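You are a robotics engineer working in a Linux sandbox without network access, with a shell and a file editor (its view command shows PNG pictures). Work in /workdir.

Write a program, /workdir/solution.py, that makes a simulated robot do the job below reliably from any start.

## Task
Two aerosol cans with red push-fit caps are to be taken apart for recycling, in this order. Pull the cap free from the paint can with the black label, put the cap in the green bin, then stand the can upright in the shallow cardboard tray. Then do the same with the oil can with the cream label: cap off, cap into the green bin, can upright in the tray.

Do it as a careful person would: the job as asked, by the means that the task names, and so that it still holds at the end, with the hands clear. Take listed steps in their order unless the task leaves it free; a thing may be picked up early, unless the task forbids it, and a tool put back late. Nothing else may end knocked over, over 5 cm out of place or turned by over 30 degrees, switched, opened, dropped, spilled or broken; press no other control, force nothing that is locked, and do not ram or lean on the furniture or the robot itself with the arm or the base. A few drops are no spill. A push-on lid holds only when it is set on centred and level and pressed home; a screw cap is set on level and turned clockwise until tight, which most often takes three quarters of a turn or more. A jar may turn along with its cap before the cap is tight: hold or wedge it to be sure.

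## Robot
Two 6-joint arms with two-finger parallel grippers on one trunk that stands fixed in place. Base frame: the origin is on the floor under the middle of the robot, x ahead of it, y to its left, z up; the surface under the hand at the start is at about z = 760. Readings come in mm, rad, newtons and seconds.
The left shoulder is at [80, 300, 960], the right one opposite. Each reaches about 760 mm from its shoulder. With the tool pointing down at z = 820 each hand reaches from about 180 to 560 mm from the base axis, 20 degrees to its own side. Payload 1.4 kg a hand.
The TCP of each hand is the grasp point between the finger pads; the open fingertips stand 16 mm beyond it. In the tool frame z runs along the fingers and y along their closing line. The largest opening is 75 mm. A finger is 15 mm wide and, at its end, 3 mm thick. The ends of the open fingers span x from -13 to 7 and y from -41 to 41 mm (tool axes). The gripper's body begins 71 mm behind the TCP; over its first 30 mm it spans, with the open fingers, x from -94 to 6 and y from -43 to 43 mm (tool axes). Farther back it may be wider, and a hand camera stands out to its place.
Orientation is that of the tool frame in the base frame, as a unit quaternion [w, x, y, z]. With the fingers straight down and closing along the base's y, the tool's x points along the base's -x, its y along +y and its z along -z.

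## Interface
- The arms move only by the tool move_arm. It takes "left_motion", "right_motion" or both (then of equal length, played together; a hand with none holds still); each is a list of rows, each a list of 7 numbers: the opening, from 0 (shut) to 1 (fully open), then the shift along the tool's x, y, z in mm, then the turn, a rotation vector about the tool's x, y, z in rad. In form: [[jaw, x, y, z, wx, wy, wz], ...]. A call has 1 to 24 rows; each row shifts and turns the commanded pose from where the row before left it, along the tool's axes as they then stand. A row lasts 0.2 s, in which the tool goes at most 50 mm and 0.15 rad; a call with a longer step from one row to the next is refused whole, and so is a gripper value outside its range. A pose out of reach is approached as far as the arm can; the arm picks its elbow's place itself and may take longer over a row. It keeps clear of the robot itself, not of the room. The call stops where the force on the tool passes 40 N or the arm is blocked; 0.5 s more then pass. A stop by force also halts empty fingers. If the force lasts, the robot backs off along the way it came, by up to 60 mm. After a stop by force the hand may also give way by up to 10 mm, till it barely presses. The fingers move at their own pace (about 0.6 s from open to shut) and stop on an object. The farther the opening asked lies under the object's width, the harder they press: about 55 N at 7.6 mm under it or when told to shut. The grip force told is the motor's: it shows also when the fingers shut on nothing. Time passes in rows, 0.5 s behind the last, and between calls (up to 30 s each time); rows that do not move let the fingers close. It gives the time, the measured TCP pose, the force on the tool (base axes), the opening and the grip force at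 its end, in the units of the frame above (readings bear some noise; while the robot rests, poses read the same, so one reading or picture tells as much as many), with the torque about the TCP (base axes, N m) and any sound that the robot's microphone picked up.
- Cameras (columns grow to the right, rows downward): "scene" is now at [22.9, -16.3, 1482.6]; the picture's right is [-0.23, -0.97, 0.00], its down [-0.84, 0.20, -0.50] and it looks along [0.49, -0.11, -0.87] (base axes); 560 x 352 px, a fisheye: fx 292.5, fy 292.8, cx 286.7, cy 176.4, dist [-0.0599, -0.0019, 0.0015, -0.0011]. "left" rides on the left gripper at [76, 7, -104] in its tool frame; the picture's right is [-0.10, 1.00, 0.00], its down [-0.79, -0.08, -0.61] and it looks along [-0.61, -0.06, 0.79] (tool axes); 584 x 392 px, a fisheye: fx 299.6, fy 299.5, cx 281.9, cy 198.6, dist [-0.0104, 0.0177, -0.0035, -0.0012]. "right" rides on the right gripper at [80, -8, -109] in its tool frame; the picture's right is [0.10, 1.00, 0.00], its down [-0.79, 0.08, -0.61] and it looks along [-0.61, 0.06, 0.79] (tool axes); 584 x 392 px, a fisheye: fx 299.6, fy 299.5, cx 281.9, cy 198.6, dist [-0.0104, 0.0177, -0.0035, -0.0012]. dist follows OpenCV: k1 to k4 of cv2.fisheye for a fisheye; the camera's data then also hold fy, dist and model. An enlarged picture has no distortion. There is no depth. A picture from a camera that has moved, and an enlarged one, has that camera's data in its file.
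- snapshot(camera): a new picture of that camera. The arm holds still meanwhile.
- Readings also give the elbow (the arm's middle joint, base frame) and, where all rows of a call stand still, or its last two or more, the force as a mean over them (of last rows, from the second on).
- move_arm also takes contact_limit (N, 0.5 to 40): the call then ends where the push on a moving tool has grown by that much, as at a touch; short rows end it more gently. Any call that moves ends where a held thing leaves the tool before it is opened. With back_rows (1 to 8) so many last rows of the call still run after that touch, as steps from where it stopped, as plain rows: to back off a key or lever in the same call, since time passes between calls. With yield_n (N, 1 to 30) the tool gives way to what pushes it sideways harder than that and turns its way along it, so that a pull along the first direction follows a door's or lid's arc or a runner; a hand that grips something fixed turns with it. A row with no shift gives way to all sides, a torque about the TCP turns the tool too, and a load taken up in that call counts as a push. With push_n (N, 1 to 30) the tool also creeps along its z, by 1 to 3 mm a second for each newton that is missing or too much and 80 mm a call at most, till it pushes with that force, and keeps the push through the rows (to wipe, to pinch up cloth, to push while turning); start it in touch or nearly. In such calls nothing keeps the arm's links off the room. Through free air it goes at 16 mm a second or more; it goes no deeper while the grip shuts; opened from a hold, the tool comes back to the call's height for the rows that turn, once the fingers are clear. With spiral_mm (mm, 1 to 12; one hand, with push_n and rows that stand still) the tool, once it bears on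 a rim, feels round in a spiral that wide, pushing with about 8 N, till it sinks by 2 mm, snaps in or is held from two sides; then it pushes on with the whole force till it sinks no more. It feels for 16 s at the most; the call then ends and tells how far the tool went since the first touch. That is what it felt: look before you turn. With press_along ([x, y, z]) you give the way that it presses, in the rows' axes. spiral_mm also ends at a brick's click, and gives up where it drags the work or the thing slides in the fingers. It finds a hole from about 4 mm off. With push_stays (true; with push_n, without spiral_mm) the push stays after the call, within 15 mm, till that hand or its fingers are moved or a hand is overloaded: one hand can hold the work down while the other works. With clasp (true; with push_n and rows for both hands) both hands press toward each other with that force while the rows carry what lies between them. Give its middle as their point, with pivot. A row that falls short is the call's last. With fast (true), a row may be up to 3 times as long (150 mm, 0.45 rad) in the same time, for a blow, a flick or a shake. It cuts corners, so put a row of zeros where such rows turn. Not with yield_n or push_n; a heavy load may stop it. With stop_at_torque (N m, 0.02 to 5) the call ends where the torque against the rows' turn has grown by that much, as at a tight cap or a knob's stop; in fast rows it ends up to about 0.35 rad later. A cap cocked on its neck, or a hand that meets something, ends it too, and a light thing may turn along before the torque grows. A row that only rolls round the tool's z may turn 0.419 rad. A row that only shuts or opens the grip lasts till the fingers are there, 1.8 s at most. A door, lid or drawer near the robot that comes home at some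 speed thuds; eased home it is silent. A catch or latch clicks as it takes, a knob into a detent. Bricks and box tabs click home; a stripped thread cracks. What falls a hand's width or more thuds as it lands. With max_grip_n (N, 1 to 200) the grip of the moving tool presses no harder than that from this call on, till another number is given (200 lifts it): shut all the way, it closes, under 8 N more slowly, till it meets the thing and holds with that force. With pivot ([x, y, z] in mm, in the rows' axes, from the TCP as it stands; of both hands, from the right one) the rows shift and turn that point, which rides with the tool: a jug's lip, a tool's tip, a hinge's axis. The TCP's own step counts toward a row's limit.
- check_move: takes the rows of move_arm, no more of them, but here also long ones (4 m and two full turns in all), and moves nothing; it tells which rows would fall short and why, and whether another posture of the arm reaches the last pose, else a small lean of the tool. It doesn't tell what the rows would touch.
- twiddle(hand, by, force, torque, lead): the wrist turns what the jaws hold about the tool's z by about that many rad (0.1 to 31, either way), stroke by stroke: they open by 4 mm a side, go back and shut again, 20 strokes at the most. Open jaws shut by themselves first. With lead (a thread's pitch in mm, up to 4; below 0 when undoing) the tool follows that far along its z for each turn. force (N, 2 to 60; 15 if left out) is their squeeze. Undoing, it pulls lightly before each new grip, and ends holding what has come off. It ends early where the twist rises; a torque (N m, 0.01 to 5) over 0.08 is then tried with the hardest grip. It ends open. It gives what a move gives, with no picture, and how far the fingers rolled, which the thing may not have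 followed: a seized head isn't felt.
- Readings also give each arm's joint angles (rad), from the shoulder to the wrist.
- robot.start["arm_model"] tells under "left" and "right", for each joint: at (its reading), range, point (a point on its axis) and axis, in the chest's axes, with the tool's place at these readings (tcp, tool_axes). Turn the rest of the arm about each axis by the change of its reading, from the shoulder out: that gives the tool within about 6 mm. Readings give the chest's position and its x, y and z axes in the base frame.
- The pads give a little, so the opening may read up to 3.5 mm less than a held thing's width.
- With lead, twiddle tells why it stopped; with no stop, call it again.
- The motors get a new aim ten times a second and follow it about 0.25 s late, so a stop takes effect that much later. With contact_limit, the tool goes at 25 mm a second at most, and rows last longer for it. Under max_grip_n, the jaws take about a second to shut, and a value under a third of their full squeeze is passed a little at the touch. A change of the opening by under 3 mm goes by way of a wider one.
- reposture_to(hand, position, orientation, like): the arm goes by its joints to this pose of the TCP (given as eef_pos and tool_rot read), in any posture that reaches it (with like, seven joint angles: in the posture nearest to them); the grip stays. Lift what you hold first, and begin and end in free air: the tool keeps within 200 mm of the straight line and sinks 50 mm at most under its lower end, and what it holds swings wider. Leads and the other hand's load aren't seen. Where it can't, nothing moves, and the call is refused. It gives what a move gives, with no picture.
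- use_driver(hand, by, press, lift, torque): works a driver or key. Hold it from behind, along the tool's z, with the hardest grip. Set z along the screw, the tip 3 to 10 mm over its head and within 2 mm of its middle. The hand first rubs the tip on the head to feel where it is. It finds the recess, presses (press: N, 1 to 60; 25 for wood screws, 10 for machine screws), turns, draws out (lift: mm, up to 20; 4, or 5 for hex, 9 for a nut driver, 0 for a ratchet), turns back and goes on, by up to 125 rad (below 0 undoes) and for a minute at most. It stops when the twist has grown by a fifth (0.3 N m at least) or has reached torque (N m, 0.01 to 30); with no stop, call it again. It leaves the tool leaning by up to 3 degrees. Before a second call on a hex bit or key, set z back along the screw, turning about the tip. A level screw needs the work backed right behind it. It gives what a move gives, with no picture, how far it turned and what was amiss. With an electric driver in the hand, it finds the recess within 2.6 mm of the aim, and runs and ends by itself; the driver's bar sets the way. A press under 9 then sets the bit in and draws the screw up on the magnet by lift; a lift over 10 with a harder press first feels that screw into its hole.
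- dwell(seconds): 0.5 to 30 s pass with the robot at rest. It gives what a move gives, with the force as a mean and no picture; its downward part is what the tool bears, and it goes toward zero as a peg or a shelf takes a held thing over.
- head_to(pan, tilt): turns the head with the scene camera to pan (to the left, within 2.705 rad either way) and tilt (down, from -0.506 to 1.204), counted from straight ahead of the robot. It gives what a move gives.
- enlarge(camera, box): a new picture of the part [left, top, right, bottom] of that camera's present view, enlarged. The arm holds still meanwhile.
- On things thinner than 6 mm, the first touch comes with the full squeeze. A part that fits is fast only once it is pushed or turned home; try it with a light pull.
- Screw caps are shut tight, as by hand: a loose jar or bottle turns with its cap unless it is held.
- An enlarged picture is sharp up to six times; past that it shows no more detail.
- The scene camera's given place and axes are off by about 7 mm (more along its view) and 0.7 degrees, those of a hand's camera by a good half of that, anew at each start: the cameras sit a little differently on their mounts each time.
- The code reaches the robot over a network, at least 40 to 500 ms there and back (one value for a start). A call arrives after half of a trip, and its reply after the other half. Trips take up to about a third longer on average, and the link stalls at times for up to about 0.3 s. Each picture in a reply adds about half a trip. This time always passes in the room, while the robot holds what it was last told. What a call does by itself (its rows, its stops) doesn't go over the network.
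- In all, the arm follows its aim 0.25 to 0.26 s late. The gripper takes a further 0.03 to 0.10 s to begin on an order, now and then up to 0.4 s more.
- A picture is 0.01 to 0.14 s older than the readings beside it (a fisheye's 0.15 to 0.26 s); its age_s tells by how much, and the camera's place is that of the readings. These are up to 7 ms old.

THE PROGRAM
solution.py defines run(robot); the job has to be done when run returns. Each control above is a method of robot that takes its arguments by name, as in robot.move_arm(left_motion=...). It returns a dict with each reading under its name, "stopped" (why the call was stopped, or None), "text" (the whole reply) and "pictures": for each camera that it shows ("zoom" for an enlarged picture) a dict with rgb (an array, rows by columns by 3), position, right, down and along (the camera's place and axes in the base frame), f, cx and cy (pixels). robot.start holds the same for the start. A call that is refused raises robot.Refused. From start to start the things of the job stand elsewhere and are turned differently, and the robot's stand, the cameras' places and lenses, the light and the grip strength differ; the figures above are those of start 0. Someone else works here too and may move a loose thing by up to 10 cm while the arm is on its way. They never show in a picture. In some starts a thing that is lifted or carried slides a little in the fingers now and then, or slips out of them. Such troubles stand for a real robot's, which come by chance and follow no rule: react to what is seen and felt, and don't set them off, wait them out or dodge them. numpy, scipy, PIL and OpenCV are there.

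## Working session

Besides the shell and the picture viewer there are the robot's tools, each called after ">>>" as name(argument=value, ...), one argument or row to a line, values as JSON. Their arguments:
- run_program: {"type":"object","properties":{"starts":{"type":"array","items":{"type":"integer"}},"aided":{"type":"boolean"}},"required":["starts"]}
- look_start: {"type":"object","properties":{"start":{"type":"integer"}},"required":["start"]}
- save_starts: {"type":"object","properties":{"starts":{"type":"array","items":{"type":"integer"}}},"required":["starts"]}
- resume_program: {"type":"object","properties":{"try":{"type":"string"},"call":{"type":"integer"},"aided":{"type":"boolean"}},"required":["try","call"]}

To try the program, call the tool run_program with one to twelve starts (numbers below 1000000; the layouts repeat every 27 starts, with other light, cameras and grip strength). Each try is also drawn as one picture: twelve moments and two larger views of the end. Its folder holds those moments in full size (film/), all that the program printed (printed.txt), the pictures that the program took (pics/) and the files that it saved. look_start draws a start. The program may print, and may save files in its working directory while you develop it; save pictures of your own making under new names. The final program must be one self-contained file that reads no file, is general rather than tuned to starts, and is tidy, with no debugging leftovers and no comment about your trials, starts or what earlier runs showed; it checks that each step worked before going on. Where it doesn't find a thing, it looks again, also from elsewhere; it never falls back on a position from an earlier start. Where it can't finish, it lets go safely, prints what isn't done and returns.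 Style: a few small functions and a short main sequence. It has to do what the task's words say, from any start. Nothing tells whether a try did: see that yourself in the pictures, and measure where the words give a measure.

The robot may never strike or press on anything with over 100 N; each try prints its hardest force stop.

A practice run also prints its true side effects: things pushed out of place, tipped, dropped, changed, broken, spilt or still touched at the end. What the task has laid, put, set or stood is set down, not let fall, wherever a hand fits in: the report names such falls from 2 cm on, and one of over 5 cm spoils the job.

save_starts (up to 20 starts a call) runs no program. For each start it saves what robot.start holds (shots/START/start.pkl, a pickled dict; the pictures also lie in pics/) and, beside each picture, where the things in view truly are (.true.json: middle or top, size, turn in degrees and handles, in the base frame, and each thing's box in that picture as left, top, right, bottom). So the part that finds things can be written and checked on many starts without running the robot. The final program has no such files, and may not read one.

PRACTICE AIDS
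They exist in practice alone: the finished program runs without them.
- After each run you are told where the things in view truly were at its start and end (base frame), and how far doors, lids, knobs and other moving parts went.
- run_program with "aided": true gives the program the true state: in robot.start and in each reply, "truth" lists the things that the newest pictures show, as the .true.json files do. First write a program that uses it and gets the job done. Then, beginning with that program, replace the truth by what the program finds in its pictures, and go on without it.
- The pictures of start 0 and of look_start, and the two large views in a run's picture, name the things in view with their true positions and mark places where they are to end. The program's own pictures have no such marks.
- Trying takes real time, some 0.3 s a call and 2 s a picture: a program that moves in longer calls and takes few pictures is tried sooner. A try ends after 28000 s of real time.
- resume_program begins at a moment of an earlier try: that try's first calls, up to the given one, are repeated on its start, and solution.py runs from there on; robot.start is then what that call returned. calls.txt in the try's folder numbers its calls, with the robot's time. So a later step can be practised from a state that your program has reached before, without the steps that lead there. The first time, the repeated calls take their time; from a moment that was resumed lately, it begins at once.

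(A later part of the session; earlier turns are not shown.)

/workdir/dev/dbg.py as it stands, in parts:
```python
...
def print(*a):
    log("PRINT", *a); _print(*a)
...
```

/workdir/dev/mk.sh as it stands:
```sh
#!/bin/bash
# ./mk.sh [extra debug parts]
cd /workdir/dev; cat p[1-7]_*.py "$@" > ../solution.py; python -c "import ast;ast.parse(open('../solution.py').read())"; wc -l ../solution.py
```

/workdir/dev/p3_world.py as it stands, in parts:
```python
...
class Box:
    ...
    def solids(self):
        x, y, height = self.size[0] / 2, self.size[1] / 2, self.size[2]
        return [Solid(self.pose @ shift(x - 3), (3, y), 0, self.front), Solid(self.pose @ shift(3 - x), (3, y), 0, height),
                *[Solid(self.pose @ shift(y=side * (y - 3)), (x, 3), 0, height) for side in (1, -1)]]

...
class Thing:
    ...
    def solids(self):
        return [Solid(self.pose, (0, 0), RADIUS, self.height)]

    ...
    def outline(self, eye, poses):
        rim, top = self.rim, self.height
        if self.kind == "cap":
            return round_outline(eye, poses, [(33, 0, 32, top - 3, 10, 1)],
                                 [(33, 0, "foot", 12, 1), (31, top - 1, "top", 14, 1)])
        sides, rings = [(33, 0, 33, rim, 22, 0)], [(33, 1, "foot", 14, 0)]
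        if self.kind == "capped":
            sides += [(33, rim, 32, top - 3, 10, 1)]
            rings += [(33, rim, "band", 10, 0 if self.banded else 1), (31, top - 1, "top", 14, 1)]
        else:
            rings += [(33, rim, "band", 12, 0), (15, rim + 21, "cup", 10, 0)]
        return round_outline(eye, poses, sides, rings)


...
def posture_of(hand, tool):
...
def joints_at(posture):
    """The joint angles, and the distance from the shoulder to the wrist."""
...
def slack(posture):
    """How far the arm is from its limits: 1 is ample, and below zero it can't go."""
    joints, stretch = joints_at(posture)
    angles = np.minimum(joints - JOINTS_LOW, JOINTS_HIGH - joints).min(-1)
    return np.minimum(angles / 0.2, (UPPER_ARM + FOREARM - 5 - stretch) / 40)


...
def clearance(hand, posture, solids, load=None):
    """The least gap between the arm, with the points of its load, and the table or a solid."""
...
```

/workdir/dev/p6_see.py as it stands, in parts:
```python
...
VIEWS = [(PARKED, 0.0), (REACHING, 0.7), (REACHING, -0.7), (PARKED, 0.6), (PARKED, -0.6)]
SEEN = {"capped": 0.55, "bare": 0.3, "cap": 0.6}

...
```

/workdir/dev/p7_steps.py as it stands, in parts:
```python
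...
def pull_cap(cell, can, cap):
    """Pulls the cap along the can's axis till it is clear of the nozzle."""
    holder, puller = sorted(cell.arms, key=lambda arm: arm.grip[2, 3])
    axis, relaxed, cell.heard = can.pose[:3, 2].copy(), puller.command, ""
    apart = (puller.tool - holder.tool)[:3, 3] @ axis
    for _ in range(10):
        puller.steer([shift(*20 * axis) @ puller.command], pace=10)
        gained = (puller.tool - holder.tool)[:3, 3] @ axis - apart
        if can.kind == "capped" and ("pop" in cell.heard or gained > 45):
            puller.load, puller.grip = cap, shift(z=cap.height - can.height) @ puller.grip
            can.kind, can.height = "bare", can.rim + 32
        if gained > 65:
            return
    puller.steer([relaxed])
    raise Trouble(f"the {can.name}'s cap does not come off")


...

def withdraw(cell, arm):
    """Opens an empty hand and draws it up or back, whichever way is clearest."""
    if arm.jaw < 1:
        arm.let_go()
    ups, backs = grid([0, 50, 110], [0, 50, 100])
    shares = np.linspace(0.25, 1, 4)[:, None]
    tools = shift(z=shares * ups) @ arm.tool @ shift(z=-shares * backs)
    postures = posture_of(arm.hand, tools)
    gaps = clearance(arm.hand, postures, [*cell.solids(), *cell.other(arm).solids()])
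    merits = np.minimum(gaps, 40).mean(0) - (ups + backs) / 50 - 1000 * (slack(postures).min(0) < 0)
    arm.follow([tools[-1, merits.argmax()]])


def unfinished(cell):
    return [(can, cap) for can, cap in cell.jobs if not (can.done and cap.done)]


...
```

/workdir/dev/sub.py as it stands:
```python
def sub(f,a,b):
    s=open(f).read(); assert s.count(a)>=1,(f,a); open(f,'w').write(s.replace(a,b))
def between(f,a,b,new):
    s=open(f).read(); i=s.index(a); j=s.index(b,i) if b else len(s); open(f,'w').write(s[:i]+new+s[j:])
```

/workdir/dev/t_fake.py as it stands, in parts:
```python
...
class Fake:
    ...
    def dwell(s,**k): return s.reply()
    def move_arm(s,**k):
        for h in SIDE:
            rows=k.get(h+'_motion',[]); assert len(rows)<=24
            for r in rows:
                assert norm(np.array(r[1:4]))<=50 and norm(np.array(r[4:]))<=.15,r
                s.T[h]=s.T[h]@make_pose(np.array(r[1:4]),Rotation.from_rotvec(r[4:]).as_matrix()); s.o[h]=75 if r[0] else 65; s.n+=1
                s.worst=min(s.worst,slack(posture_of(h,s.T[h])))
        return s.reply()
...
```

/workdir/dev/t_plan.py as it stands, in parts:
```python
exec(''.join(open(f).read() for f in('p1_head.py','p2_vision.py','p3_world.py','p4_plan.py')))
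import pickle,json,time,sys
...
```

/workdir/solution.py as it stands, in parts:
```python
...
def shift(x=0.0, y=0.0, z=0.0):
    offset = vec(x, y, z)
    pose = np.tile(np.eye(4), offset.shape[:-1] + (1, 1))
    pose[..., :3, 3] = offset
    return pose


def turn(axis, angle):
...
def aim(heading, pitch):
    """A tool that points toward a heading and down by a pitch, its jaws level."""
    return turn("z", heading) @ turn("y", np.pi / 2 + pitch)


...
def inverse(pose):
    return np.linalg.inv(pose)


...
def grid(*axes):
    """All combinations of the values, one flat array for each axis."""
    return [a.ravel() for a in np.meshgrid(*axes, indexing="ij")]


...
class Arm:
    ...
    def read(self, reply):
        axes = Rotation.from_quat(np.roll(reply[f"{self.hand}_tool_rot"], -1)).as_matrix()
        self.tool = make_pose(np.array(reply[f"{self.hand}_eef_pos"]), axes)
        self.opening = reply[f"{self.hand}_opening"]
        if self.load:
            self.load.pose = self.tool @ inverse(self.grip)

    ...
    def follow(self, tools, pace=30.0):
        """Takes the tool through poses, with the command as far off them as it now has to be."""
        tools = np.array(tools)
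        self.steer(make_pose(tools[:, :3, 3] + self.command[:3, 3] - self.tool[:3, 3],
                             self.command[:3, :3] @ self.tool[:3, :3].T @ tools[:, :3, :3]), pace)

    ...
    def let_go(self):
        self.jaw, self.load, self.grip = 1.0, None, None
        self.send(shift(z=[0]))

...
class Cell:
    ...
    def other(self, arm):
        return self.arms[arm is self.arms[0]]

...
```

View /workdir/pics/a.png

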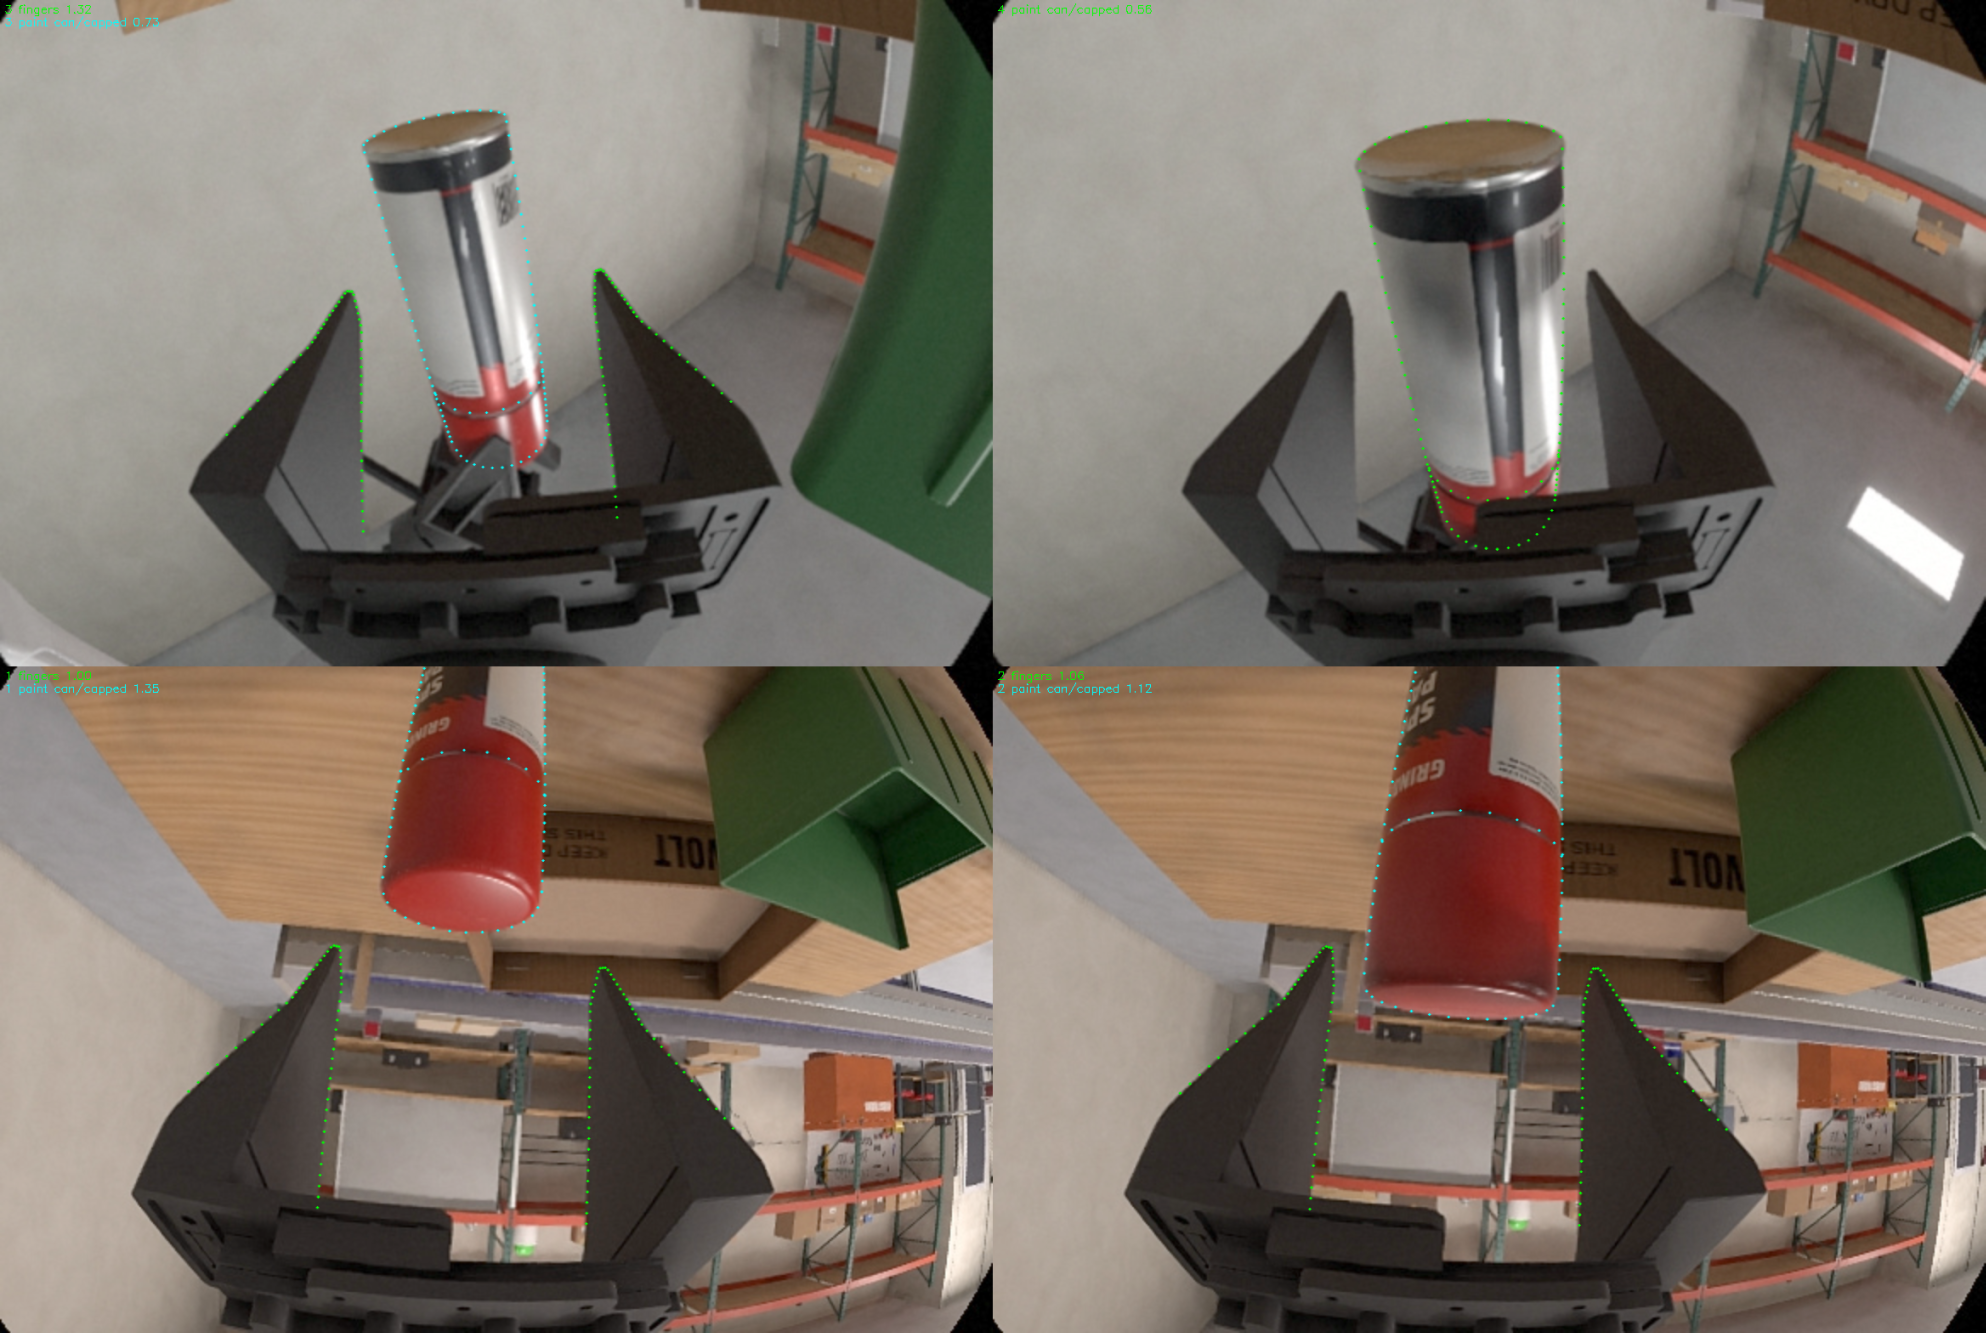

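```bash
cd /workdir/dev; cat > ed.py <<'E'
from sub import *
sub('p3_world.py','''[(33, 1, "foot", 14, 0)]
        if''','''[(33, 1, "foot", 14, 0), (33, 4, "band", 10, 0)]
        if''')
sub('p6_see.py','"capped": 0.55','"capped": 0.45')
sub('p7_steps.py','''            puller.load, puller.grip = cap, shift(z=cap.height - can.height) @ puller.grip
''','''            puller.load, puller.grip = cap, shift(z=cap.height - can.height) @ puller.grip
            cap.pose = puller.tool @ inverse(puller.grip)
''')
between('p7_steps.py','def withdraw','def unfinished','''def withdraw(cell, arm):
    """Opens an empty hand and draws it up or back, whichever way is clearest."""
    if arm.jaw < 1:
        arm.let_go()
    ups, backs, leans = grid([0, 50, 110], [0, 50, 100], [0, -0.2, -0.4])
    shares = np.linspace(0.25, 1, 4)[:, None]
    tools = shift(z=shares * ups) @ arm.tool @ shift(z=-shares * backs) @ turn("y", shares ** 2 * leans)
    postures = posture_of(arm.hand, tools)
    gaps = clearance(arm.hand, postures, [*cell.solids(), *cell.other(arm).solids()])
    merits = np.minimum(gaps, 40).mean(0) - (ups + backs) / 50 + 30 * leans + 300 * np.minimum(slack(postures).min(0), 0)
    arm.follow(tools[:, merits.argmax()])


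''')
E
python ed.py; ./mk.sh dbg.py; cd ..; python - <<'E'
import re
s=open('solution.py').read().split('# ======')[0]
exec(s)
np.set_printoptions(precision=2,suppress=True)
t=shift(498,-302,877)@aim(0,np.pi/2)
for up,lean in [(0,0),(50,0),(110,0),(110,-.2),(110,-.4)]:
    p=posture_of('right',shift(z=up)@t@turn('y',lean)); print(up,lean,p,joints_at(p),slack(p))
E
```

```text
1269 ../solution.py
0 0 [ -0.   482.    83.6    3.14   0.    -0.  ] (array([-0.  ,  0.92,  0.9 ,  1.32,  0.  , -0.  ]), np.float64(488.08052002268096)) 0.5804869994329749
50 0 [ -0.   482.   133.6    3.14   0.    -0.  ] (array([-0.  ,  0.96,  0.63,  1.55,  0.  , -0.  ]), np.float64(506.42136015931504)) -0.2613183379192041
110 0 [ -0.   482.   193.6    3.14   0.    -0.  ] (array([-0.  ,  1.05,  0.24,  1.86,  0.  , -0.  ]), np.float64(533.8076376613683)) -1.777343722925916
110 -0.2 [ -0.   448.03 199.02   2.94   0.    -0.  ] (array([-0.  ,  0.7 ,  0.82,  1.41,  0.  , -0.  ]), np.float64(494.4726201147146)) 0.4206844971321345
110 -0.4 [ -0.   413.65 197.58   2.74   0.    -0.  ] (array([-0.  ,  0.45,  1.25,  1.04,  0.  , -0.  ]), np.float64(451.3139195288482)) 1.4996520117787937
```

>>> run_program(
  starts=[0],
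  aided=true,
)

```text
start 0: the program ran to its end; ended at 426 s after 300 calls; force stops 0; side effects: lubricant can is still touched; picture: runs/014_start0/film.png
truly, at the start (base frame, mm): spray can middle [431.0, -304.0, 849.0], turned -13.0 degrees; lid middle [431.0, -304.0, 933.0], turned -13.0 degrees; small cardboard tray middle [792.0, -72.0, 796.0], turned -76.0 degrees; penetrating oil can middle [443.0, 337.0, 841.0], turned -128.0 degrees; lid middle [443.0, 337.0, 913.0], turned -128.0 degrees; parts bin middle [442.0, -6.0, 822.0], turned 174.0 degrees
truly, at the end (base frame, mm): spray can middle [692.0, -220.0, 853.0], turned -66.0 degrees; lid middle [418.0, 65.0, 790.0], turned -39.0 degrees; bin green top [444.0, 0.0, 764.0], turned 175.0 degrees; small cardboard tray middle [791.0, -72.0, 796.0], turned -76.0 degrees; penetrating oil can middle [660.0, 22.0, 940.0], turned -172.0 degrees; lid middle [404.0, -40.0, 787.0], turned -141.0 degrees; parts bin middle [444.0, 0.0, 822.0], turned 175.0 degrees
the paint can is not where it was
the right arm stopped: stopped in row 2 (right hand): the arm was blocked; the commanded pose is now the measured one
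the right arm stopped: stopped in row 1 (right hand): the arm was blocked; the commanded pose is now the measured one
the right arm stopped: stopped in row 4 (right hand): the arm was blocked; the commanded pose is now the measured one
the right arm stopped: stopped in row 2 (right hand): the arm was blocked; the commanded pose is now the measured one
the paint can did not come to rest where it should
the oil can did not come to rest where it should
Not done
```

```bash
cd /workdir; grep -v "scene" runs/014_start0/out.txt | cut -c1-150 | sed -n '44,230p'
```

```text
  75.0    mv l 18 [ 382.2  366.9 1106.2] off [-0.7  1.3  4.4] [ 0.7 -0.3  0.4] F [ 0. -1. -2.] op 74.9
  79.1    mv l 18 [  64.9  596.9 1089.7] off [-1.2  0.9  1.4] [-0.2  0.3  0.2] F [ 1. -3. -3.] op 74.9
  79.9    mv l 1 [  63.6  596.7 1089. ] off [ 1.3 -1.  -1.4] [-0.2  0.2  0.1] F [-2.  0.  1.] op 74.9
  86.9    mv r 7 [ 396.3 -302.3 1044.3] off [ 7.5  1.6 22. ] [ 1.  -4.7  0.9] F [ 0. -0. -7.] op 64.0
  87.6    mv r 1 [ 396.2 -305.1 1048.4] off [ 7.3  1.8 22.5] [ 0.5 -4.6  0.9] F [ 0.  1. -6.] op 64.0
  87.6 grasp left paint can [ 396. -304.  915.]p0 [ 0.  0. 42.]p-0
  92.8    mv l 18 [ 409.8  290.4 1028.5] off [ 1.1 -0.7 -1.4] [ 0.2 -0.3 -0.4] F [-2.  0. -1.] op 74.9
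  97.0    mv l 18 [ 354.4 -207.6  915.8] off [-1.6 -2.3 -0.8] [-0.2 -0.4 -0.4] F [-1.  4.  2.] op 74.9
  97.7    mv l 1 [ 351.6 -209.3  916.1] off [-1.5 -1.9 -0.7] [-0.3 -0.3 -0.3] F [-1.  2.  1.] op 74.9
  98.8   fit 6 left paint can/capped 0.76 [ 3.8 -9.8  9.3 -2.1 -0.3]
 100.5    mv l 4 [ 369.9 -270.   929.4] off [-1.4 -2.7 -5.3] [0.3 0.7 0. ] F [-4.  5.  1.] op 74.9
 101.3    mv l 1 [ 369.1 -271.4  924.4] off [-0.5 -2.1 -5. ] [0.3 0.6 0. ] F [-1.  4.  2.] op 74.9
 102.3   fit 7 left paint can/capped 0.50 [0.  0.9 0.3 0.1 0.8]
 103.6    mv l 2 [ 380.8 -291.2  926.3] off [-0.8 -2.3 -6.1] [0.8 0.4 0. ] F [-3.  6.  2.] op 74.9
 104.5    mv l 2 [ 390.  -311.3  925.1] off [-0.8 -2.2 -6.3] [0.8 0.2 0.2] F [-3.  6.  1.] op 74.9
 106.0    mv l 1 [ 390.2 -311.8  925. ] off [-1.  -1.7 -6.2] [0.7 0.2 0.1] F [-2.  3.  2.] op 64.8
 106.0 pull_cap paint can paint can's cap
 107.3    mv r 4 [ 397.5 -307.6 1066.8] off [ 6.7  4.2 24.1] [ 1.4 -4.2  0.6] F [ -4.   2. -12.] op 64.0
 108.7    mv r 4 [ 398.9 -309.  1083.6] off [ 6.1  5.5 27.2] [ 1.7 -4.7  0.2] F [ -5.   2. -12.] op 64.0
 110.0    mv r 4 [ 400.2 -309.5 1101.4] off [ 5.5  5.9 29.4] [ 2.  -5.2  0.1] F [  2.  -0. -10.] op 64.0
 111.4    mv r 4 [ 408.1 -305.3 1143.3] off [-1.6  1.6  7.5] [ 0.6 -0.7 -0.1] F [-2.  1. -5.] op 64.0
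 111.4    TEXT ['heard: pop']
 111.4 put_in_bin right [449.  59. 801.]p67
 117.2    mv l 17 [ 622.5 -114.9 1020.4] off [ 2.4 -1.2 68.7] [-5.6 -7.9  0. ] F [ 8. -6. -4.] op 64.8
 121.2    mv l 17 [670.   25.8 949.2] off [ 3.1 -1.8 31.3] [-1.1 -6.2  0. ] F [-16.   3.  -0.] op 64.8
 122.1    mv l 2 [665.4  32.8 913.5] off [ 5.8 -0.2 52.7] [-1.3 -7.8  0. ] F [ 5. -1. -7.] op 64.8
 123.1    mv l 2 [669.   32.9 934.7] off [ 5.   1.3 52.9] [-1.4 -8.  -0.2] F [ 5. -1. -8.] op 64.8
 128.7    mv r 20 [447.4  58.1 940.1] off [ 0.1  2.2 -2.2] [-0.2  0.1 -0.1] F [-3. -3. -2.] op 64.0
 129.5    mv r 1 [449.5  59.5 930.7] off [-0.5  1.3 -1.4] [-0.2  0.  -0. ] F [-9. -9. -4.] op 64.0
 130.6   fit 8 right green bin/ 0.96 [-21.1  11.    7.5  -3.    2.   -1.5]
 132.0    mv r 2 [431.4  71.3 927.1] off [-0.7  0.1 10.2] [ 0.4 -0.7 -0.4] F [ 2.  1. -1.] op 64.0
 132.7    mv r 1 [430.4  69.4 937.5] off [ 0.   0.9 11.6] [ 0.7 -0.9 -0.4] F [-3. -2. -3.] op 64.0
 132.7 set_down right [431.  70. 809.]p67
 133.7    mv r 2 [430.7  69.1 915.5] off [0.4 2.  9.6] [ 0.8 -1.   0. ] F [-0.  0. -1.] op 64.0
 134.6    mv r 2 [432.2  70.1 894.4] off [-0.6  2.   6.7] [ 0.6 -0.6  0.1] F [-0. -0. -1.] op 64.0
 135.6    mv r 2 [432.4  72.  881.2] off [-1.9  0.2 -4.1] [0.1 0.2 0.1] F [2. 3. 1.] op 64.0
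 136.5    mv r 2 [431.2  71.1 859.7] off [-1.9 -0.8 -6.6] [-0.4  0.8  0.2] F [2. 1. 2.] op 64.0
 137.5    mv r 2 [430.3  70.5 834.9] off [-1.1 -1.1 -5.8] [-0.5  0.7  0. ] F [1. 0. 2.] op 64.0
 138.2    mv r 1 [431.2  70.  821.4] off [-1.1 -0.9 -6.3] [-0.5  0.5 -0.1] F [1. 2. 2.] op 64.0
 139.0    mv r 1 [430.8  71.4 814.6] off [-0.8 -2.2 -6.5] [-0.5  0.3 -0. ] F [0. 0. 2.] op 64.0
 139.7    mv r 1 [431.4  71.  807.9] off [-1.  -3.  -6.8] [-0.7  0.4 -0.1] F [-0.  1.  2.] op 64.0
 140.5    mv r 1 [431.4  70.8 806. ] off [ -1.3  -3.7 -11.9] [-1.   0.6 -0.2] F [-4. -4.  3.] op 64.0
 141.2    mv r 1 [431.1  71.3 806.8] off [ 0.3 -0.5 -2.8] [-0.  -0.1 -0. ] F [-2. -1.  2.] op 64.0
 142.0    mv r 1 [431.3  71.1 806.7] off [ 0.1 -0.3 -2.7] [-0.  0.  0.] F [-0. -1.  1.] op 74.9
 144.0    mv r 7 [432.   69.5 931.2] off [-0.8  0.4  5. ] [ 0.1 -0.2 -0.1] F [-5. -5. -3.] op 74.9
 145.0 hand_over left
 149.8    mv r 14 [ 365.8 -323.6 1020.1] off [-4.6 -0.9  1.2] [0.2 0.5 0.1] F [3. 1. 2.] op 74.9
 153.1    mv r 14 [  66.4 -593.2 1091. ] off [-0.6 -1.4  0.1] [-0.1  0.3  0.1] F [ 1. -0.  1.] op 74.9
 153.8    mv r 1 [  66.1 -595.3 1085.7] off [-0.6 -0.9  0.6] [-0.   0.3  0. ] F [-0.  1. -2.] op 74.9
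 157.4    mv l 8 [600.9 -63.7 987.3] off [-1.6 -1.7 49.4] [-2.8 -7.4 -0.5] F [11. -4. -6.] op 64.8
 158.1    mv l 1 [596.9 -65.  989.8] off [-3.5 -2.5 47.7] [-2.9 -6.9 -0.4] F [ 8. -3. -4.] op 64.8
 158.1 grasp right paint can [ 596.  -65. 1069.]p25 [  0.   0. 121.]p25
 162.3    mv r 14 [ 339.3 -461.5 1074.9] off [ 3.2 -1.7  3.9] [-0.5 -0.7  0.7] F [-2.  2. -2.] op 74.9
 165.7    mv r 14 [ 542.6 -146.2 1115.2] off [-0.1  1.1 -1.9] [0.2 0.4 0.7] F [-1. -0. -1.] op 74.9
 166.4    mv r 1 [ 542.2 -144.5 1113.1] off [ 0.4  1.4 -2.5] [0.1 0.2 0.6] F [-1. -1.  1.] op 74.9
 167.5   fit 10 right paint can/bare 0.47 [10.5 -3.1 -6.6  7.5 -2. ]
 169.2    mv r 4 [ 583.1  -93.3 1081.3] off [ 0.6  1.  -4.2] [0.2 0.5 0.2] F [ 5. -0.  3.] op 74.9
 169.9    mv r 1 [ 583.8  -93.4 1080.7] off [ 0.1  0.6 -5.4] [ 0.2  0.6 -0.1] F [-9. -1. -3.] op 74.9
 171.0   fit 11 right paint can/bare 0.53 [-4.7  3.5  3.   0.3 -2. ]
 172.0    mv r 1 [ 580.5  -94.5 1064.6] off [-2.7 -1.3 11. ] [ 0.7 -1.   0.1] F [11.  2.  3.] op 74.9
 172.8    mv r 1 [ 576.2  -95.  1083.6] off [-1.3 -2.8  8.6] [ 0.5 -0.9  0.1] F [5. 1. 2.] op 74.9
 173.5    mv r 1 [ 577.3  -96.7 1084.1] off [-1.  -2.6  5.7] [ 0.2 -0.6  0.1] F [-1. -1. -0.] op 74.9
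 174.2    mv r 1 [ 577.3  -96.6 1084.3] off [-0.7 -2.4  2.6] [-0.2 -0.1  0.2] F [6. 1. 3.] op 74.9
 175.3   fit 12 right paint can/bare 0.53 [-2.2 -2.3  1.4 -0.  -0.5]
 176.4    mv r 1 [ 578.3  -99.3 1083.2] off [-0.7 -3.   1.2] [-0.1 -0.1  0.4] F [-3.  2. -1.] op 74.9
 177.1    mv r 1 [ 577.9 -100.  1083.3] off [-0.4 -2.9 -0.3] [0.  0.  0.2] F [-1.  0. -2.] op 74.9
 177.9    mv r 1 [ 578.  -100.3 1083.2] off [-0.1 -2.4 -1.7] [0.2 0.1 0.1] F [-2.  0. -1.] op 74.9
 178.6    mv r 1 [ 578.1 -100.5 1083.1] off [ 0.1 -1.7 -3.1] [ 0.3  0.2 -0. ] F [-2.  0. -0.] op 74.9
 179.7   fit 13 right paint can/bare 0.51 [ 1.3 -0.1  1.2 -0.5 -1.9]
 180.9    mv r 2 [ 589.7  -82.6 1078.1] off [ 0.5  0.4 -6.7] [-0.1  0.9 -0.3] F [-2. -1.  0.] op 74.9
 181.7    mv r 1 [ 590.2  -80.9 1073.4] off [ 0.3  0.7 -5.6] [-0.2  1.  -0.4] F [-6. -1. -2.] op 74.9
 182.6    mv r 2 [ 599.2  -63.6 1063. ] off [ 2.2  1.6 -0.9] [-0.1  0.2 -0.2] F [-0. -2.  0.] op 74.9
 183.4    mv r 1 [ 602.3  -62.3 1069. ] off [ 1.   1.2 -2.3] [-0.2  0.1  0. ] F [-2.  0. -1.] op 74.9
 184.1    mv r 1 [ 602.5  -61.6 1068.7] off [-0.5  0.1 -3.3] [-0.1  0.3  0.2] F [2. 0. 1.] op 74.9
 184.9    mv r 1 [ 601.3  -61.9 1066.3] off [-0.7 -0.8 -1.9] [-0.1  0.1  0.1] F [ 1. -0.  2.] op 74.9
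 186.3    mv r 1 [ 600.4  -61.  1066. ] off [ 0.2 -1.7 -1.6] [-0.3 -0.  -0.2] F [-1. -1.  0.] op 64.8
 187.1    mv r 1 [ 599.3  -61.9 1067.1] off [ 1.3 -0.8 12.3] [ 0.9 -1.4 -0.2] F [-11.  -2.  -7.] op 64.8
 188.0    mv l 2 [595.  -65.7 988.9] off [1.3 0.1 2. ] [-0.  -0.9  0.1] F [ 5. -2. -1.] op 64.8
 189.0    mv l 1 [595.2 -66.  988.9] off [1.1 0.4 2. ] [-0.  -0.7  0.2] F [-5.  1. -1.] op 74.9
 190.7    mv l 6 [587.   36.9 973.6] off [-2.   2.2  9.5] [-0.2 -1.6  0.1] F [ 2. -0. -0.] op 74.9
 195.5    mv l 17 [ 435.7  427.9 1094.4] off [-4.4  0.9 -0.3] [ 0.1 -0.1  0.6] F [2. 0. 1.] op 74.9
 199.5    mv l 17 [  66.3  596.5 1094.1] off [-2.1  0.5  1.5] [-0.   0.3  0.3] F [ 1. -1. -3.] op 74.9
 200.2    mv l 1 [  64.2  596.  1087.8] off [-0.2 -0.6 -0.1] [ 0.4  0.2 -0.1] F [0. 4. 5.] op 74.9
 202.3 stand right [ 703. -205.  888.]p25
 207.1    mv r 13 [ 694.9 -204.1  961. ] off [11.8  0.3 45.1] [ 1.3 -7.2 -0.4] F [ 4.  0. -1.] op 64.8
 208.5    mv r 2 [ 689.8 -206.8  945.9] off [25.2  2.1 87.2] [  1.9 -14.1  -0.3] F [ 1.  0. -0.] op 64.8
 208.5    TEXT ['stops so far: 1', 'stopped in row 2 (right hand): the arm was blocked; the commanded pose is now the measured one']
 208.5 PRINT the right arm stopped: stopped in row 2 (right hand): the arm was blocked; the commanded pose is now the measured one
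 210.1    TEXT ['stops so far: 1']
 210.1 withdraw left
 210.9    mv l 1 [  64.2  595.7 1087.3] off [-0.2 -0.3  0.4] [ 0.4  0.2 -0.3] F [-1. -0.  1.] op 74.9
 210.9    TEXT ['stops so far: 1']
 210.9 survey
 211.9    TEXT ['stops so far: 1']
 212.9    TEXT ['stops so far: 1']
 214.6    TEXT ['stops so far: 1']
 215.7    TEXT ['stops so far: 1']
 215.7 stand right [ 705. -206.  888.]p25
 219.4    mv r 8 [ 700.3 -208.3  966.1] off [ 4.6  2.4 23.3] [ 0.7 -2.5 -0.2] F [-8. -1.  1.] op 64.8
 219.4    TEXT ['stops so far: 1']
 220.3    mv r 2 [ 702.5 -205.8  975.4] off [ 6.7  2.3 35.9] [ 0.7 -3.8 -0. ] F [-3. -1. -3.] op 64.8
 220.3    TEXT ['stops so far: 1']
 221.6    mv r 1 [ 695.3 -207.5  962.6] off [15.9  3.8 61.3] [ 1.3 -8.8  0.1] F [ 1. -1.  1.] op 64.8
 221.6    TEXT ['stops so far: 2', 'stopped in row 1 (right hand): the arm was blocked; the commanded pose is now the measured one']
 221.6 PRINT the right arm stopped: stopped in row 1 (right hand): the arm was blocked; the commanded pose is now the measured one
 223.1    TEXT ['stops so far: 2']
 223.1 withdraw left
 223.9    mv l 1 [  64.3  595.6 1087.3] off [-0.3 -0.2  0.4] [ 0.4  0.2 -0.3] F [-0. -0.  0.] op 74.9
 223.9    TEXT ['stops so far: 2']
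 223.9 survey
 224.9    TEXT ['stops so far: 2']
 226.0    TEXT ['stops so far: 2']
 227.7    TEXT ['stops so far: 2']
 228.7    TEXT ['stops so far: 2']
 228.7 stand right [ 705. -207.  888.]p25
 232.3    mv r 4 [ 689.8 -207.3  932.3] off [15.4  0.1 57.1] [ 1.  -8.2 -0.2] F [ 1. -0.  0.] op 64.8
 232.3    TEXT ['stops so far: 3', 'stopped in row 4 (right hand): the arm was blocked; the commanded pose is now the measured one']
 232.3 PRINT the right arm stopped: stopped in row 4 (right hand): the arm was blocked; the commanded pose is now the measured one
 233.8    TEXT ['stops so far: 3']
 233.8 withdraw left
 234.8    mv l 1 [  64.3  595.6 1087.3] off [-0.3 -0.2  0.4] [ 0.4  0.2 -0.3] F [-0. -0. -0.] op 74.9
 234.8    TEXT ['stops so far: 3']
 234.8 survey
 235.8    TEXT ['stops so far: 3']
 236.9    TEXT ['stops so far: 3']
 238.6    TEXT ['stops so far: 3']
 239.6    TEXT ['stops so far: 3']
 239.6 stand right [ 704. -207.  888.]p25
 243.4    mv r 7 [ 700.3 -205.8  960.1] off [ 3.8 -0.9 28.2] [ 0.2 -3.1 -0.2] F [ 6.  1. -2.] op 64.8
 243.4    TEXT ['stops so far: 3']
 244.9    mv r 2 [ 689.7 -207.7  958.3] off [18.   0.2 57.9] [ 1.  -8.7 -0.2] F [0. 1. 0.] op 64.8
 244.9    TEXT ['stops so far: 4', 'stopped in row 2 (right hand): the arm was blocked; the commanded pose is now the measured one']
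 244.9 PRINT the right arm stopped: stopped in row 2 (right hand): the arm was blocked; the commanded pose is now the measured one
 246.4    TEXT ['stops so far: 4']
 246.4 withdraw left
 247.2    mv l 1 [  64.3  595.6 1087.3] off [-0.3 -0.2  0.4] [ 0.4  0.2 -0.3] F [ 0. -0.  0.] op 74.9
 247.2    TEXT ['stops so far: 4']
 247.2 survey
 248.2    TEXT ['stops so far: 4']
 249.3    TEXT ['stops so far: 4']
 250.9    TEXT ['stops so far: 4']
 251.9    TEXT ['stops so far: 4']
 251.9 stand right [ 703. -208.  888.]p25
 255.2    mv r 5 [ 698.3 -206.3  956. ] off [ 5.  -1.  33.4] [ 0.6 -4.   0. ] F [8. 1. 1.] op 64.8
 255.2    TEXT ['stops so far: 4']
 256.1    mv r 2 [ 703.2 -208.1  986.6] off [ 5.  -0.4 34.8] [ 0.6 -4.   0.1] F [-4. -1. -2.] op 64.8
 256.1    TEXT ['stops so far: 4']
 256.1 set_down right [ 703. -208.  888.]p25
 257.1    mv r 2 [ 704.5 -207.8  974.8] off [ 3.6 -0.1 22.6] [ 0.4 -2.7  0. ] F [ 4.  1. -0.] op 64.8
 257.1    TEXT ['stops so far: 4']
 258.0    mv r 2 [ 704.1 -208.   967.2] off [2.6 0.4 6.2] [ 0.1 -1.1 -0.1] F [2. 0. 0.] op 64.8
 258.0    TEXT ['stops so far: 4']
 258.9    mv r 2 [ 700.6 -208.6  975.1] off [ 5.2  1.5 19.1] [ 0.2 -2.1  0. ] F [-10.  -2.  -0.] op 64.8
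 258.9    TEXT ['stops so far: 4']
 258.9 PRINT the paint can did not come to rest where it should
 260.5    TEXT ['stops so far: 4']
 260.5 withdraw left
 261.3    mv l 1 [  64.4  595.6 1087.3] off [-0.4 -0.2  0.4] [ 0.4  0.2 -0.3] F [ 0.  0. -1.] op 74.9
 261.3    TEXT ['stops so far: 4']
 261.3 survey
 262.3    TEXT ['stops so far: 4']
 263.4    TEXT ['stops so far: 4']
 265.0    TEXT ['stops so far: 4']
 266.1    TEXT ['stops so far: 4']
 266.1 stand right [ 704. -207.  888.]p25
 268.8    mv r 3 [ 706.4 -206.4  985.8] off [ 2.7  0.7 20.1] [ 0.4 -2.2  0. ] F [10.  1. -0.] op 64.8
 268.8    TEXT ['stops so far: 4']
 269.6    mv r 1 [ 703.5 -207.   979. ] off [ 3.6  1.  29.1] [ 0.6 -3.2 -0.1] F [14.  3. -0.] op 64.8
 269.6    TEXT ['stops so far: 4']
 270.4    mv r 1 [ 703.3 -207.3  982.8] off [ 4.6  1.6 34.3] [ 0.6 -3.9  0. ] F [3. 0. 0.] op 64.8
 270.4    TEXT ['stops so far: 4']
 270.4 set_down right [ 704. -207.  888.]p25
 271.3    mv r 2 [ 705.9 -206.2  972.6] off [ 3.1  1.  20.5] [ 0.3 -2.5  0. ] F [ 3.  1. -0.] op 64.8
 271.3    TEXT ['stops so far: 4']
 272.2    mv r 2 [ 705.1 -206.2  962.3] off [2.3 0.5 6.8] [ 0.2 -1.2  0.1] F [-7. -1.  0.] op 64.8
 272.2    TEXT ['stops so far: 4']
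 273.2    mv r 2 [ 705.6 -207.3  938.4] off [1.  1.1 6.7] [ 0.3 -1.5  0.2] F [ 6.  2. -0.] op 64.8
 273.2    TEXT ['stops so far: 4']
 274.1    mv r 2 [ 705.5 -206.4  912.9] off [-0.1  0.8  8.2] [ 0.4 -1.9  0. ] F [-3. -0. -1.] op 64.8
 274.1    TEXT ['stops so far: 4']
 274.9    mv r 1 [ 705.  -206.7  900.7] off [-0.8  0.7  7.5] [ 0.4 -1.8  0. ] F [ 1.  0. -1.] op 64.8
 274.9    TEXT ['stops so far: 4']
 275.6    mv r 1 [ 705.3 -206.4  893.5] off [-1.7  0.4  7.7] [ 0.5 -1.6  0. ] F [1. 0. 1.] op 64.8
 275.6    TEXT ['stops so far: 4']
 276.4    mv r 1 [ 706.2 -206.6  891.7] off [-3.6  0.3  2.5] [ 0.5 -0.8  0.1] F [ 1. -1.  0.] op 64.8
 276.4    TEXT ['stops so far: 4']
 277.2    mv r 1 [ 709.4 -206.   891.5] off [-3.2 -0.6 -1.8] [-0.   0.2 -0. ] F [-8. -1.  1.] op 64.8
```

View /workdir/runs/014_start0/film.png

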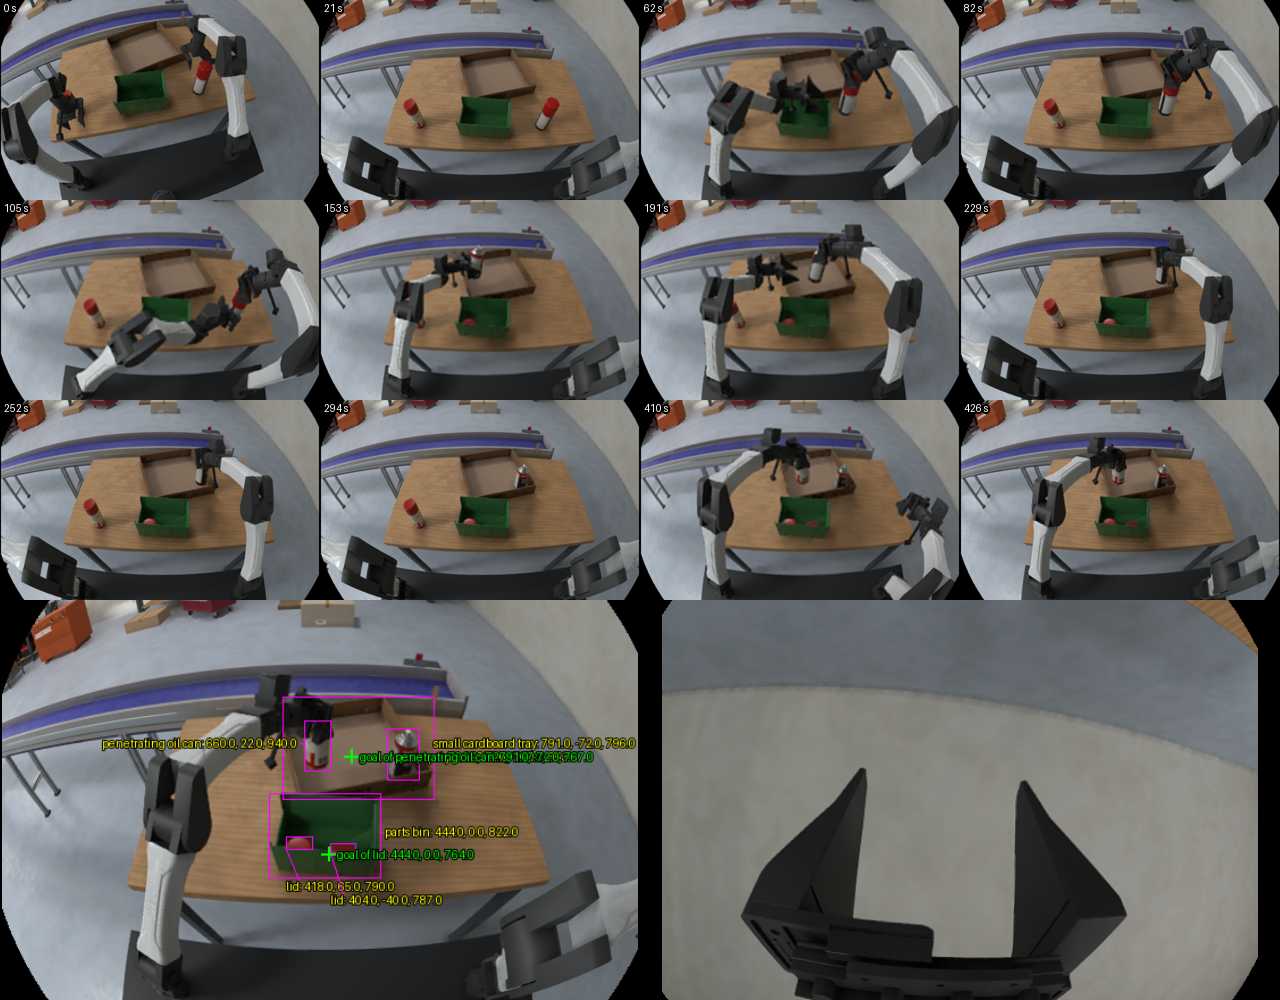

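```bash
cd /workdir; grep -n "" runs/014_start0/calls.txt | awk -F: '{print}' | sed -n '150,166p' | cut -c1-220; cat dev/lib0.py | head -40
```

```text
150:150 226.0 s snapshot
151:151 227.7 s head_to
152:152 228.7 s dwell
153:153 228.8 s snapshot
154:154 232.3 s move_arm
155:155 233.8 s dwell
156:156 234.8 s move_arm
157:157 235.8 s head_to
158:158 236.9 s dwell
159:159 237.0 s snapshot
160:160 238.6 s head_to
161:161 239.6 s dwell
162:162 239.9 s snapshot
163:163 243.4 s move_arm
164:164 244.9 s move_arm
165:165 246.4 s dwell
166:166 247.2 s move_arm
import numpy as np, time, pickle, cv2
from scipy.spatial.transform import Rotation as Rot
np.set_printoptions(precision=2,suppress=True,linewidth=160)
def pose(p,R):
    T=np.eye(4); T[:3,:3]=R; T[:3,3]=p; return T
def aim(head,pitch):
    z=np.array([np.cos(head)*np.cos(pitch),np.sin(head)*np.cos(pitch),-np.sin(pitch)])
    y=np.array([-np.sin(head),np.cos(head),0]); return np.c_[np.cross(y,z),y,z]
def shift(x=0,y=0,z=0): return pose([x,y,z],np.eye(3))
class Rob:
    def __init__(s,robot):
        s.r=robot; s.last=robot.start; s.jaw={'left':1,'right':1}; s.log=[]
    def T(s,h):
        q=s.last[h+'_tool_rot']
        return pose(s.last[h+'_eef_pos'],Rot.from_quat(np.roll(q,-1)).as_matrix())
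    def rows(s,h,goal,step=30,n=None):
        A=s.T(h); rv=Rot.from_matrix(A[:3,:3].T@goal[:3,:3]).as_rotvec()
        n=n or max(1,int(np.ceil(max(np.linalg.norm(goal[:3,3]-A[:3,3])/step,np.linalg.norm(rv)/0.12))))
        out=[];R=A[:3,:3]
        for i in range(n):
            out.append([s.jaw[h],*(R.T@(goal[:3,3]-A[:3,3])/n),*(rv/n)]); R=R@Rot.from_rotvec(rv/n).as_matrix()
        return [[float(v) for v in r] for r in out]
    def go(s,h,goal,step=30,fix=0,**kw):
        rows=s.rows(h,goal,step)
        for i in range(0,len(rows),24):
            s.last=s.r.move_arm(**{h+'_motion':rows[i:i+24]},**kw)
            if s.last['stopped']: print('STOP',s.last['stopped']); return
        if fix: s.go(h,goal,step,fix-1)
    def grip(s,h,j,**kw):
        s.jaw[h]=j; s.last=s.r.move_arm(**{h+'_motion':[[j,0,0,0,0,0,0]]},**kw)
    def show(s,tag,hs=('left','right')):
        r=s.last
        for h in hs: print(tag,r['clock'],h,r[h+'_eef_pos'],r[h+'_tool_rot'],'F',r[h+'_force'],'q',r[h+'_joint angles'],r[h+'_opening'],r[h+'_grip_force'])
        extra=[l for l in r['text'].split('\n') if not l.startswith(('left','right','chest','head','clock'))]
        if extra: print('   ',extra)
    def snap(s,cam,tag='',box=None):
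        r=s.r.enlarge(camera=cam,box=box) if box else s.r.snapshot(camera=cam)
        p=r['pictures']['zoom' if box else cam]
        s.log.append(dict(tag=tag,cam=cam,pic=p,truth=r.get('truth'),last={k:v for k,v in s.last.items() if k not in('pictures','text','truth')}))
        return p,r.get('truth')
```

```bash
cd /workdir; cat > solution.py <<'E'
import numpy as np
from scipy.spatial.transform import Rotation as R
np.set_printoptions(precision=3,suppress=True,linewidth=200)
def run(robot):
    f=open('out.txt','w'); st={'r':robot.start}
    def show(t):
        r=st['r']; print(t,r['clock'],np.array(r['right_eef_pos']),np.array(r['right_joint angles'])[[0,1,3,4,5,6]],np.round(r['right_force']),r['right_wrist_torque'],r.get('stopped'),file=f,flush=True)
    def up(mm,n,tag=''):
        q=st['r']['right_tool_rot']; M=R.from_quat(np.roll(q,-1)).as_matrix()
        st['r']=robot.move_arm(right_motion=[[0,*(M.T@[0,0,mm/n]).tolist(),0,0,0]]*n); show(f'up{mm}/{n}')
    def dw(n):
        for _ in range(n): st['r']=robot.dwell(seconds=.5); show('dw')
    show('start'); dw(5)
    for _ in range(5): up(6,3)
    dw(3)
    for _ in range(8): up(-6,3)
    dw(3)
    up(40,8); dw(4)
    up(-40,8); dw(4)
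    up(40,2); dw(4)
    up(-40,2); dw(4)
E
```

```text
(no output)
```

>>> resume_program(
  try="014_start0",
  call=163,
)

```text
start 0: the program ran to its end; ended at 294 s after 44 calls; force stops 0; side effects: spray paint is still touched; spray paint does not stay where it was left; picture: runs/015_start0/film.png
truly, at the start (base frame, mm): spray can middle [431.0, -304.0, 849.0], turned -13.0 degrees; lid middle [431.0, -304.0, 933.0], turned -13.0 degrees; small cardboard tray middle [792.0, -72.0, 796.0], turned -76.0 degrees; penetrating oil can middle [443.0, 337.0, 841.0], turned -128.0 degrees; lid middle [443.0, 337.0, 913.0], turned -128.0 degrees; parts bin middle [442.0, -6.0, 822.0], turned 174.0 degrees
truly, at the end (base frame, mm): spray can middle [681.0, -213.0, 880.0], turned -35.0 degrees; lid middle [418.0, 65.0, 790.0], turned -39.0 degrees; bin green top [444.0, 0.0, 764.0], turned 175.0 degrees; small cardboard tray middle [780.0, -76.0, 796.0], turned -77.0 degrees; penetrating oil can middle [443.0, 337.0, 841.0], turned -128.0 degrees; lid middle [443.0, 337.0, 913.0], turned -128.0 degrees; parts bin middle [444.0, 0.0, 822.0], turned 175.0 degrees
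```

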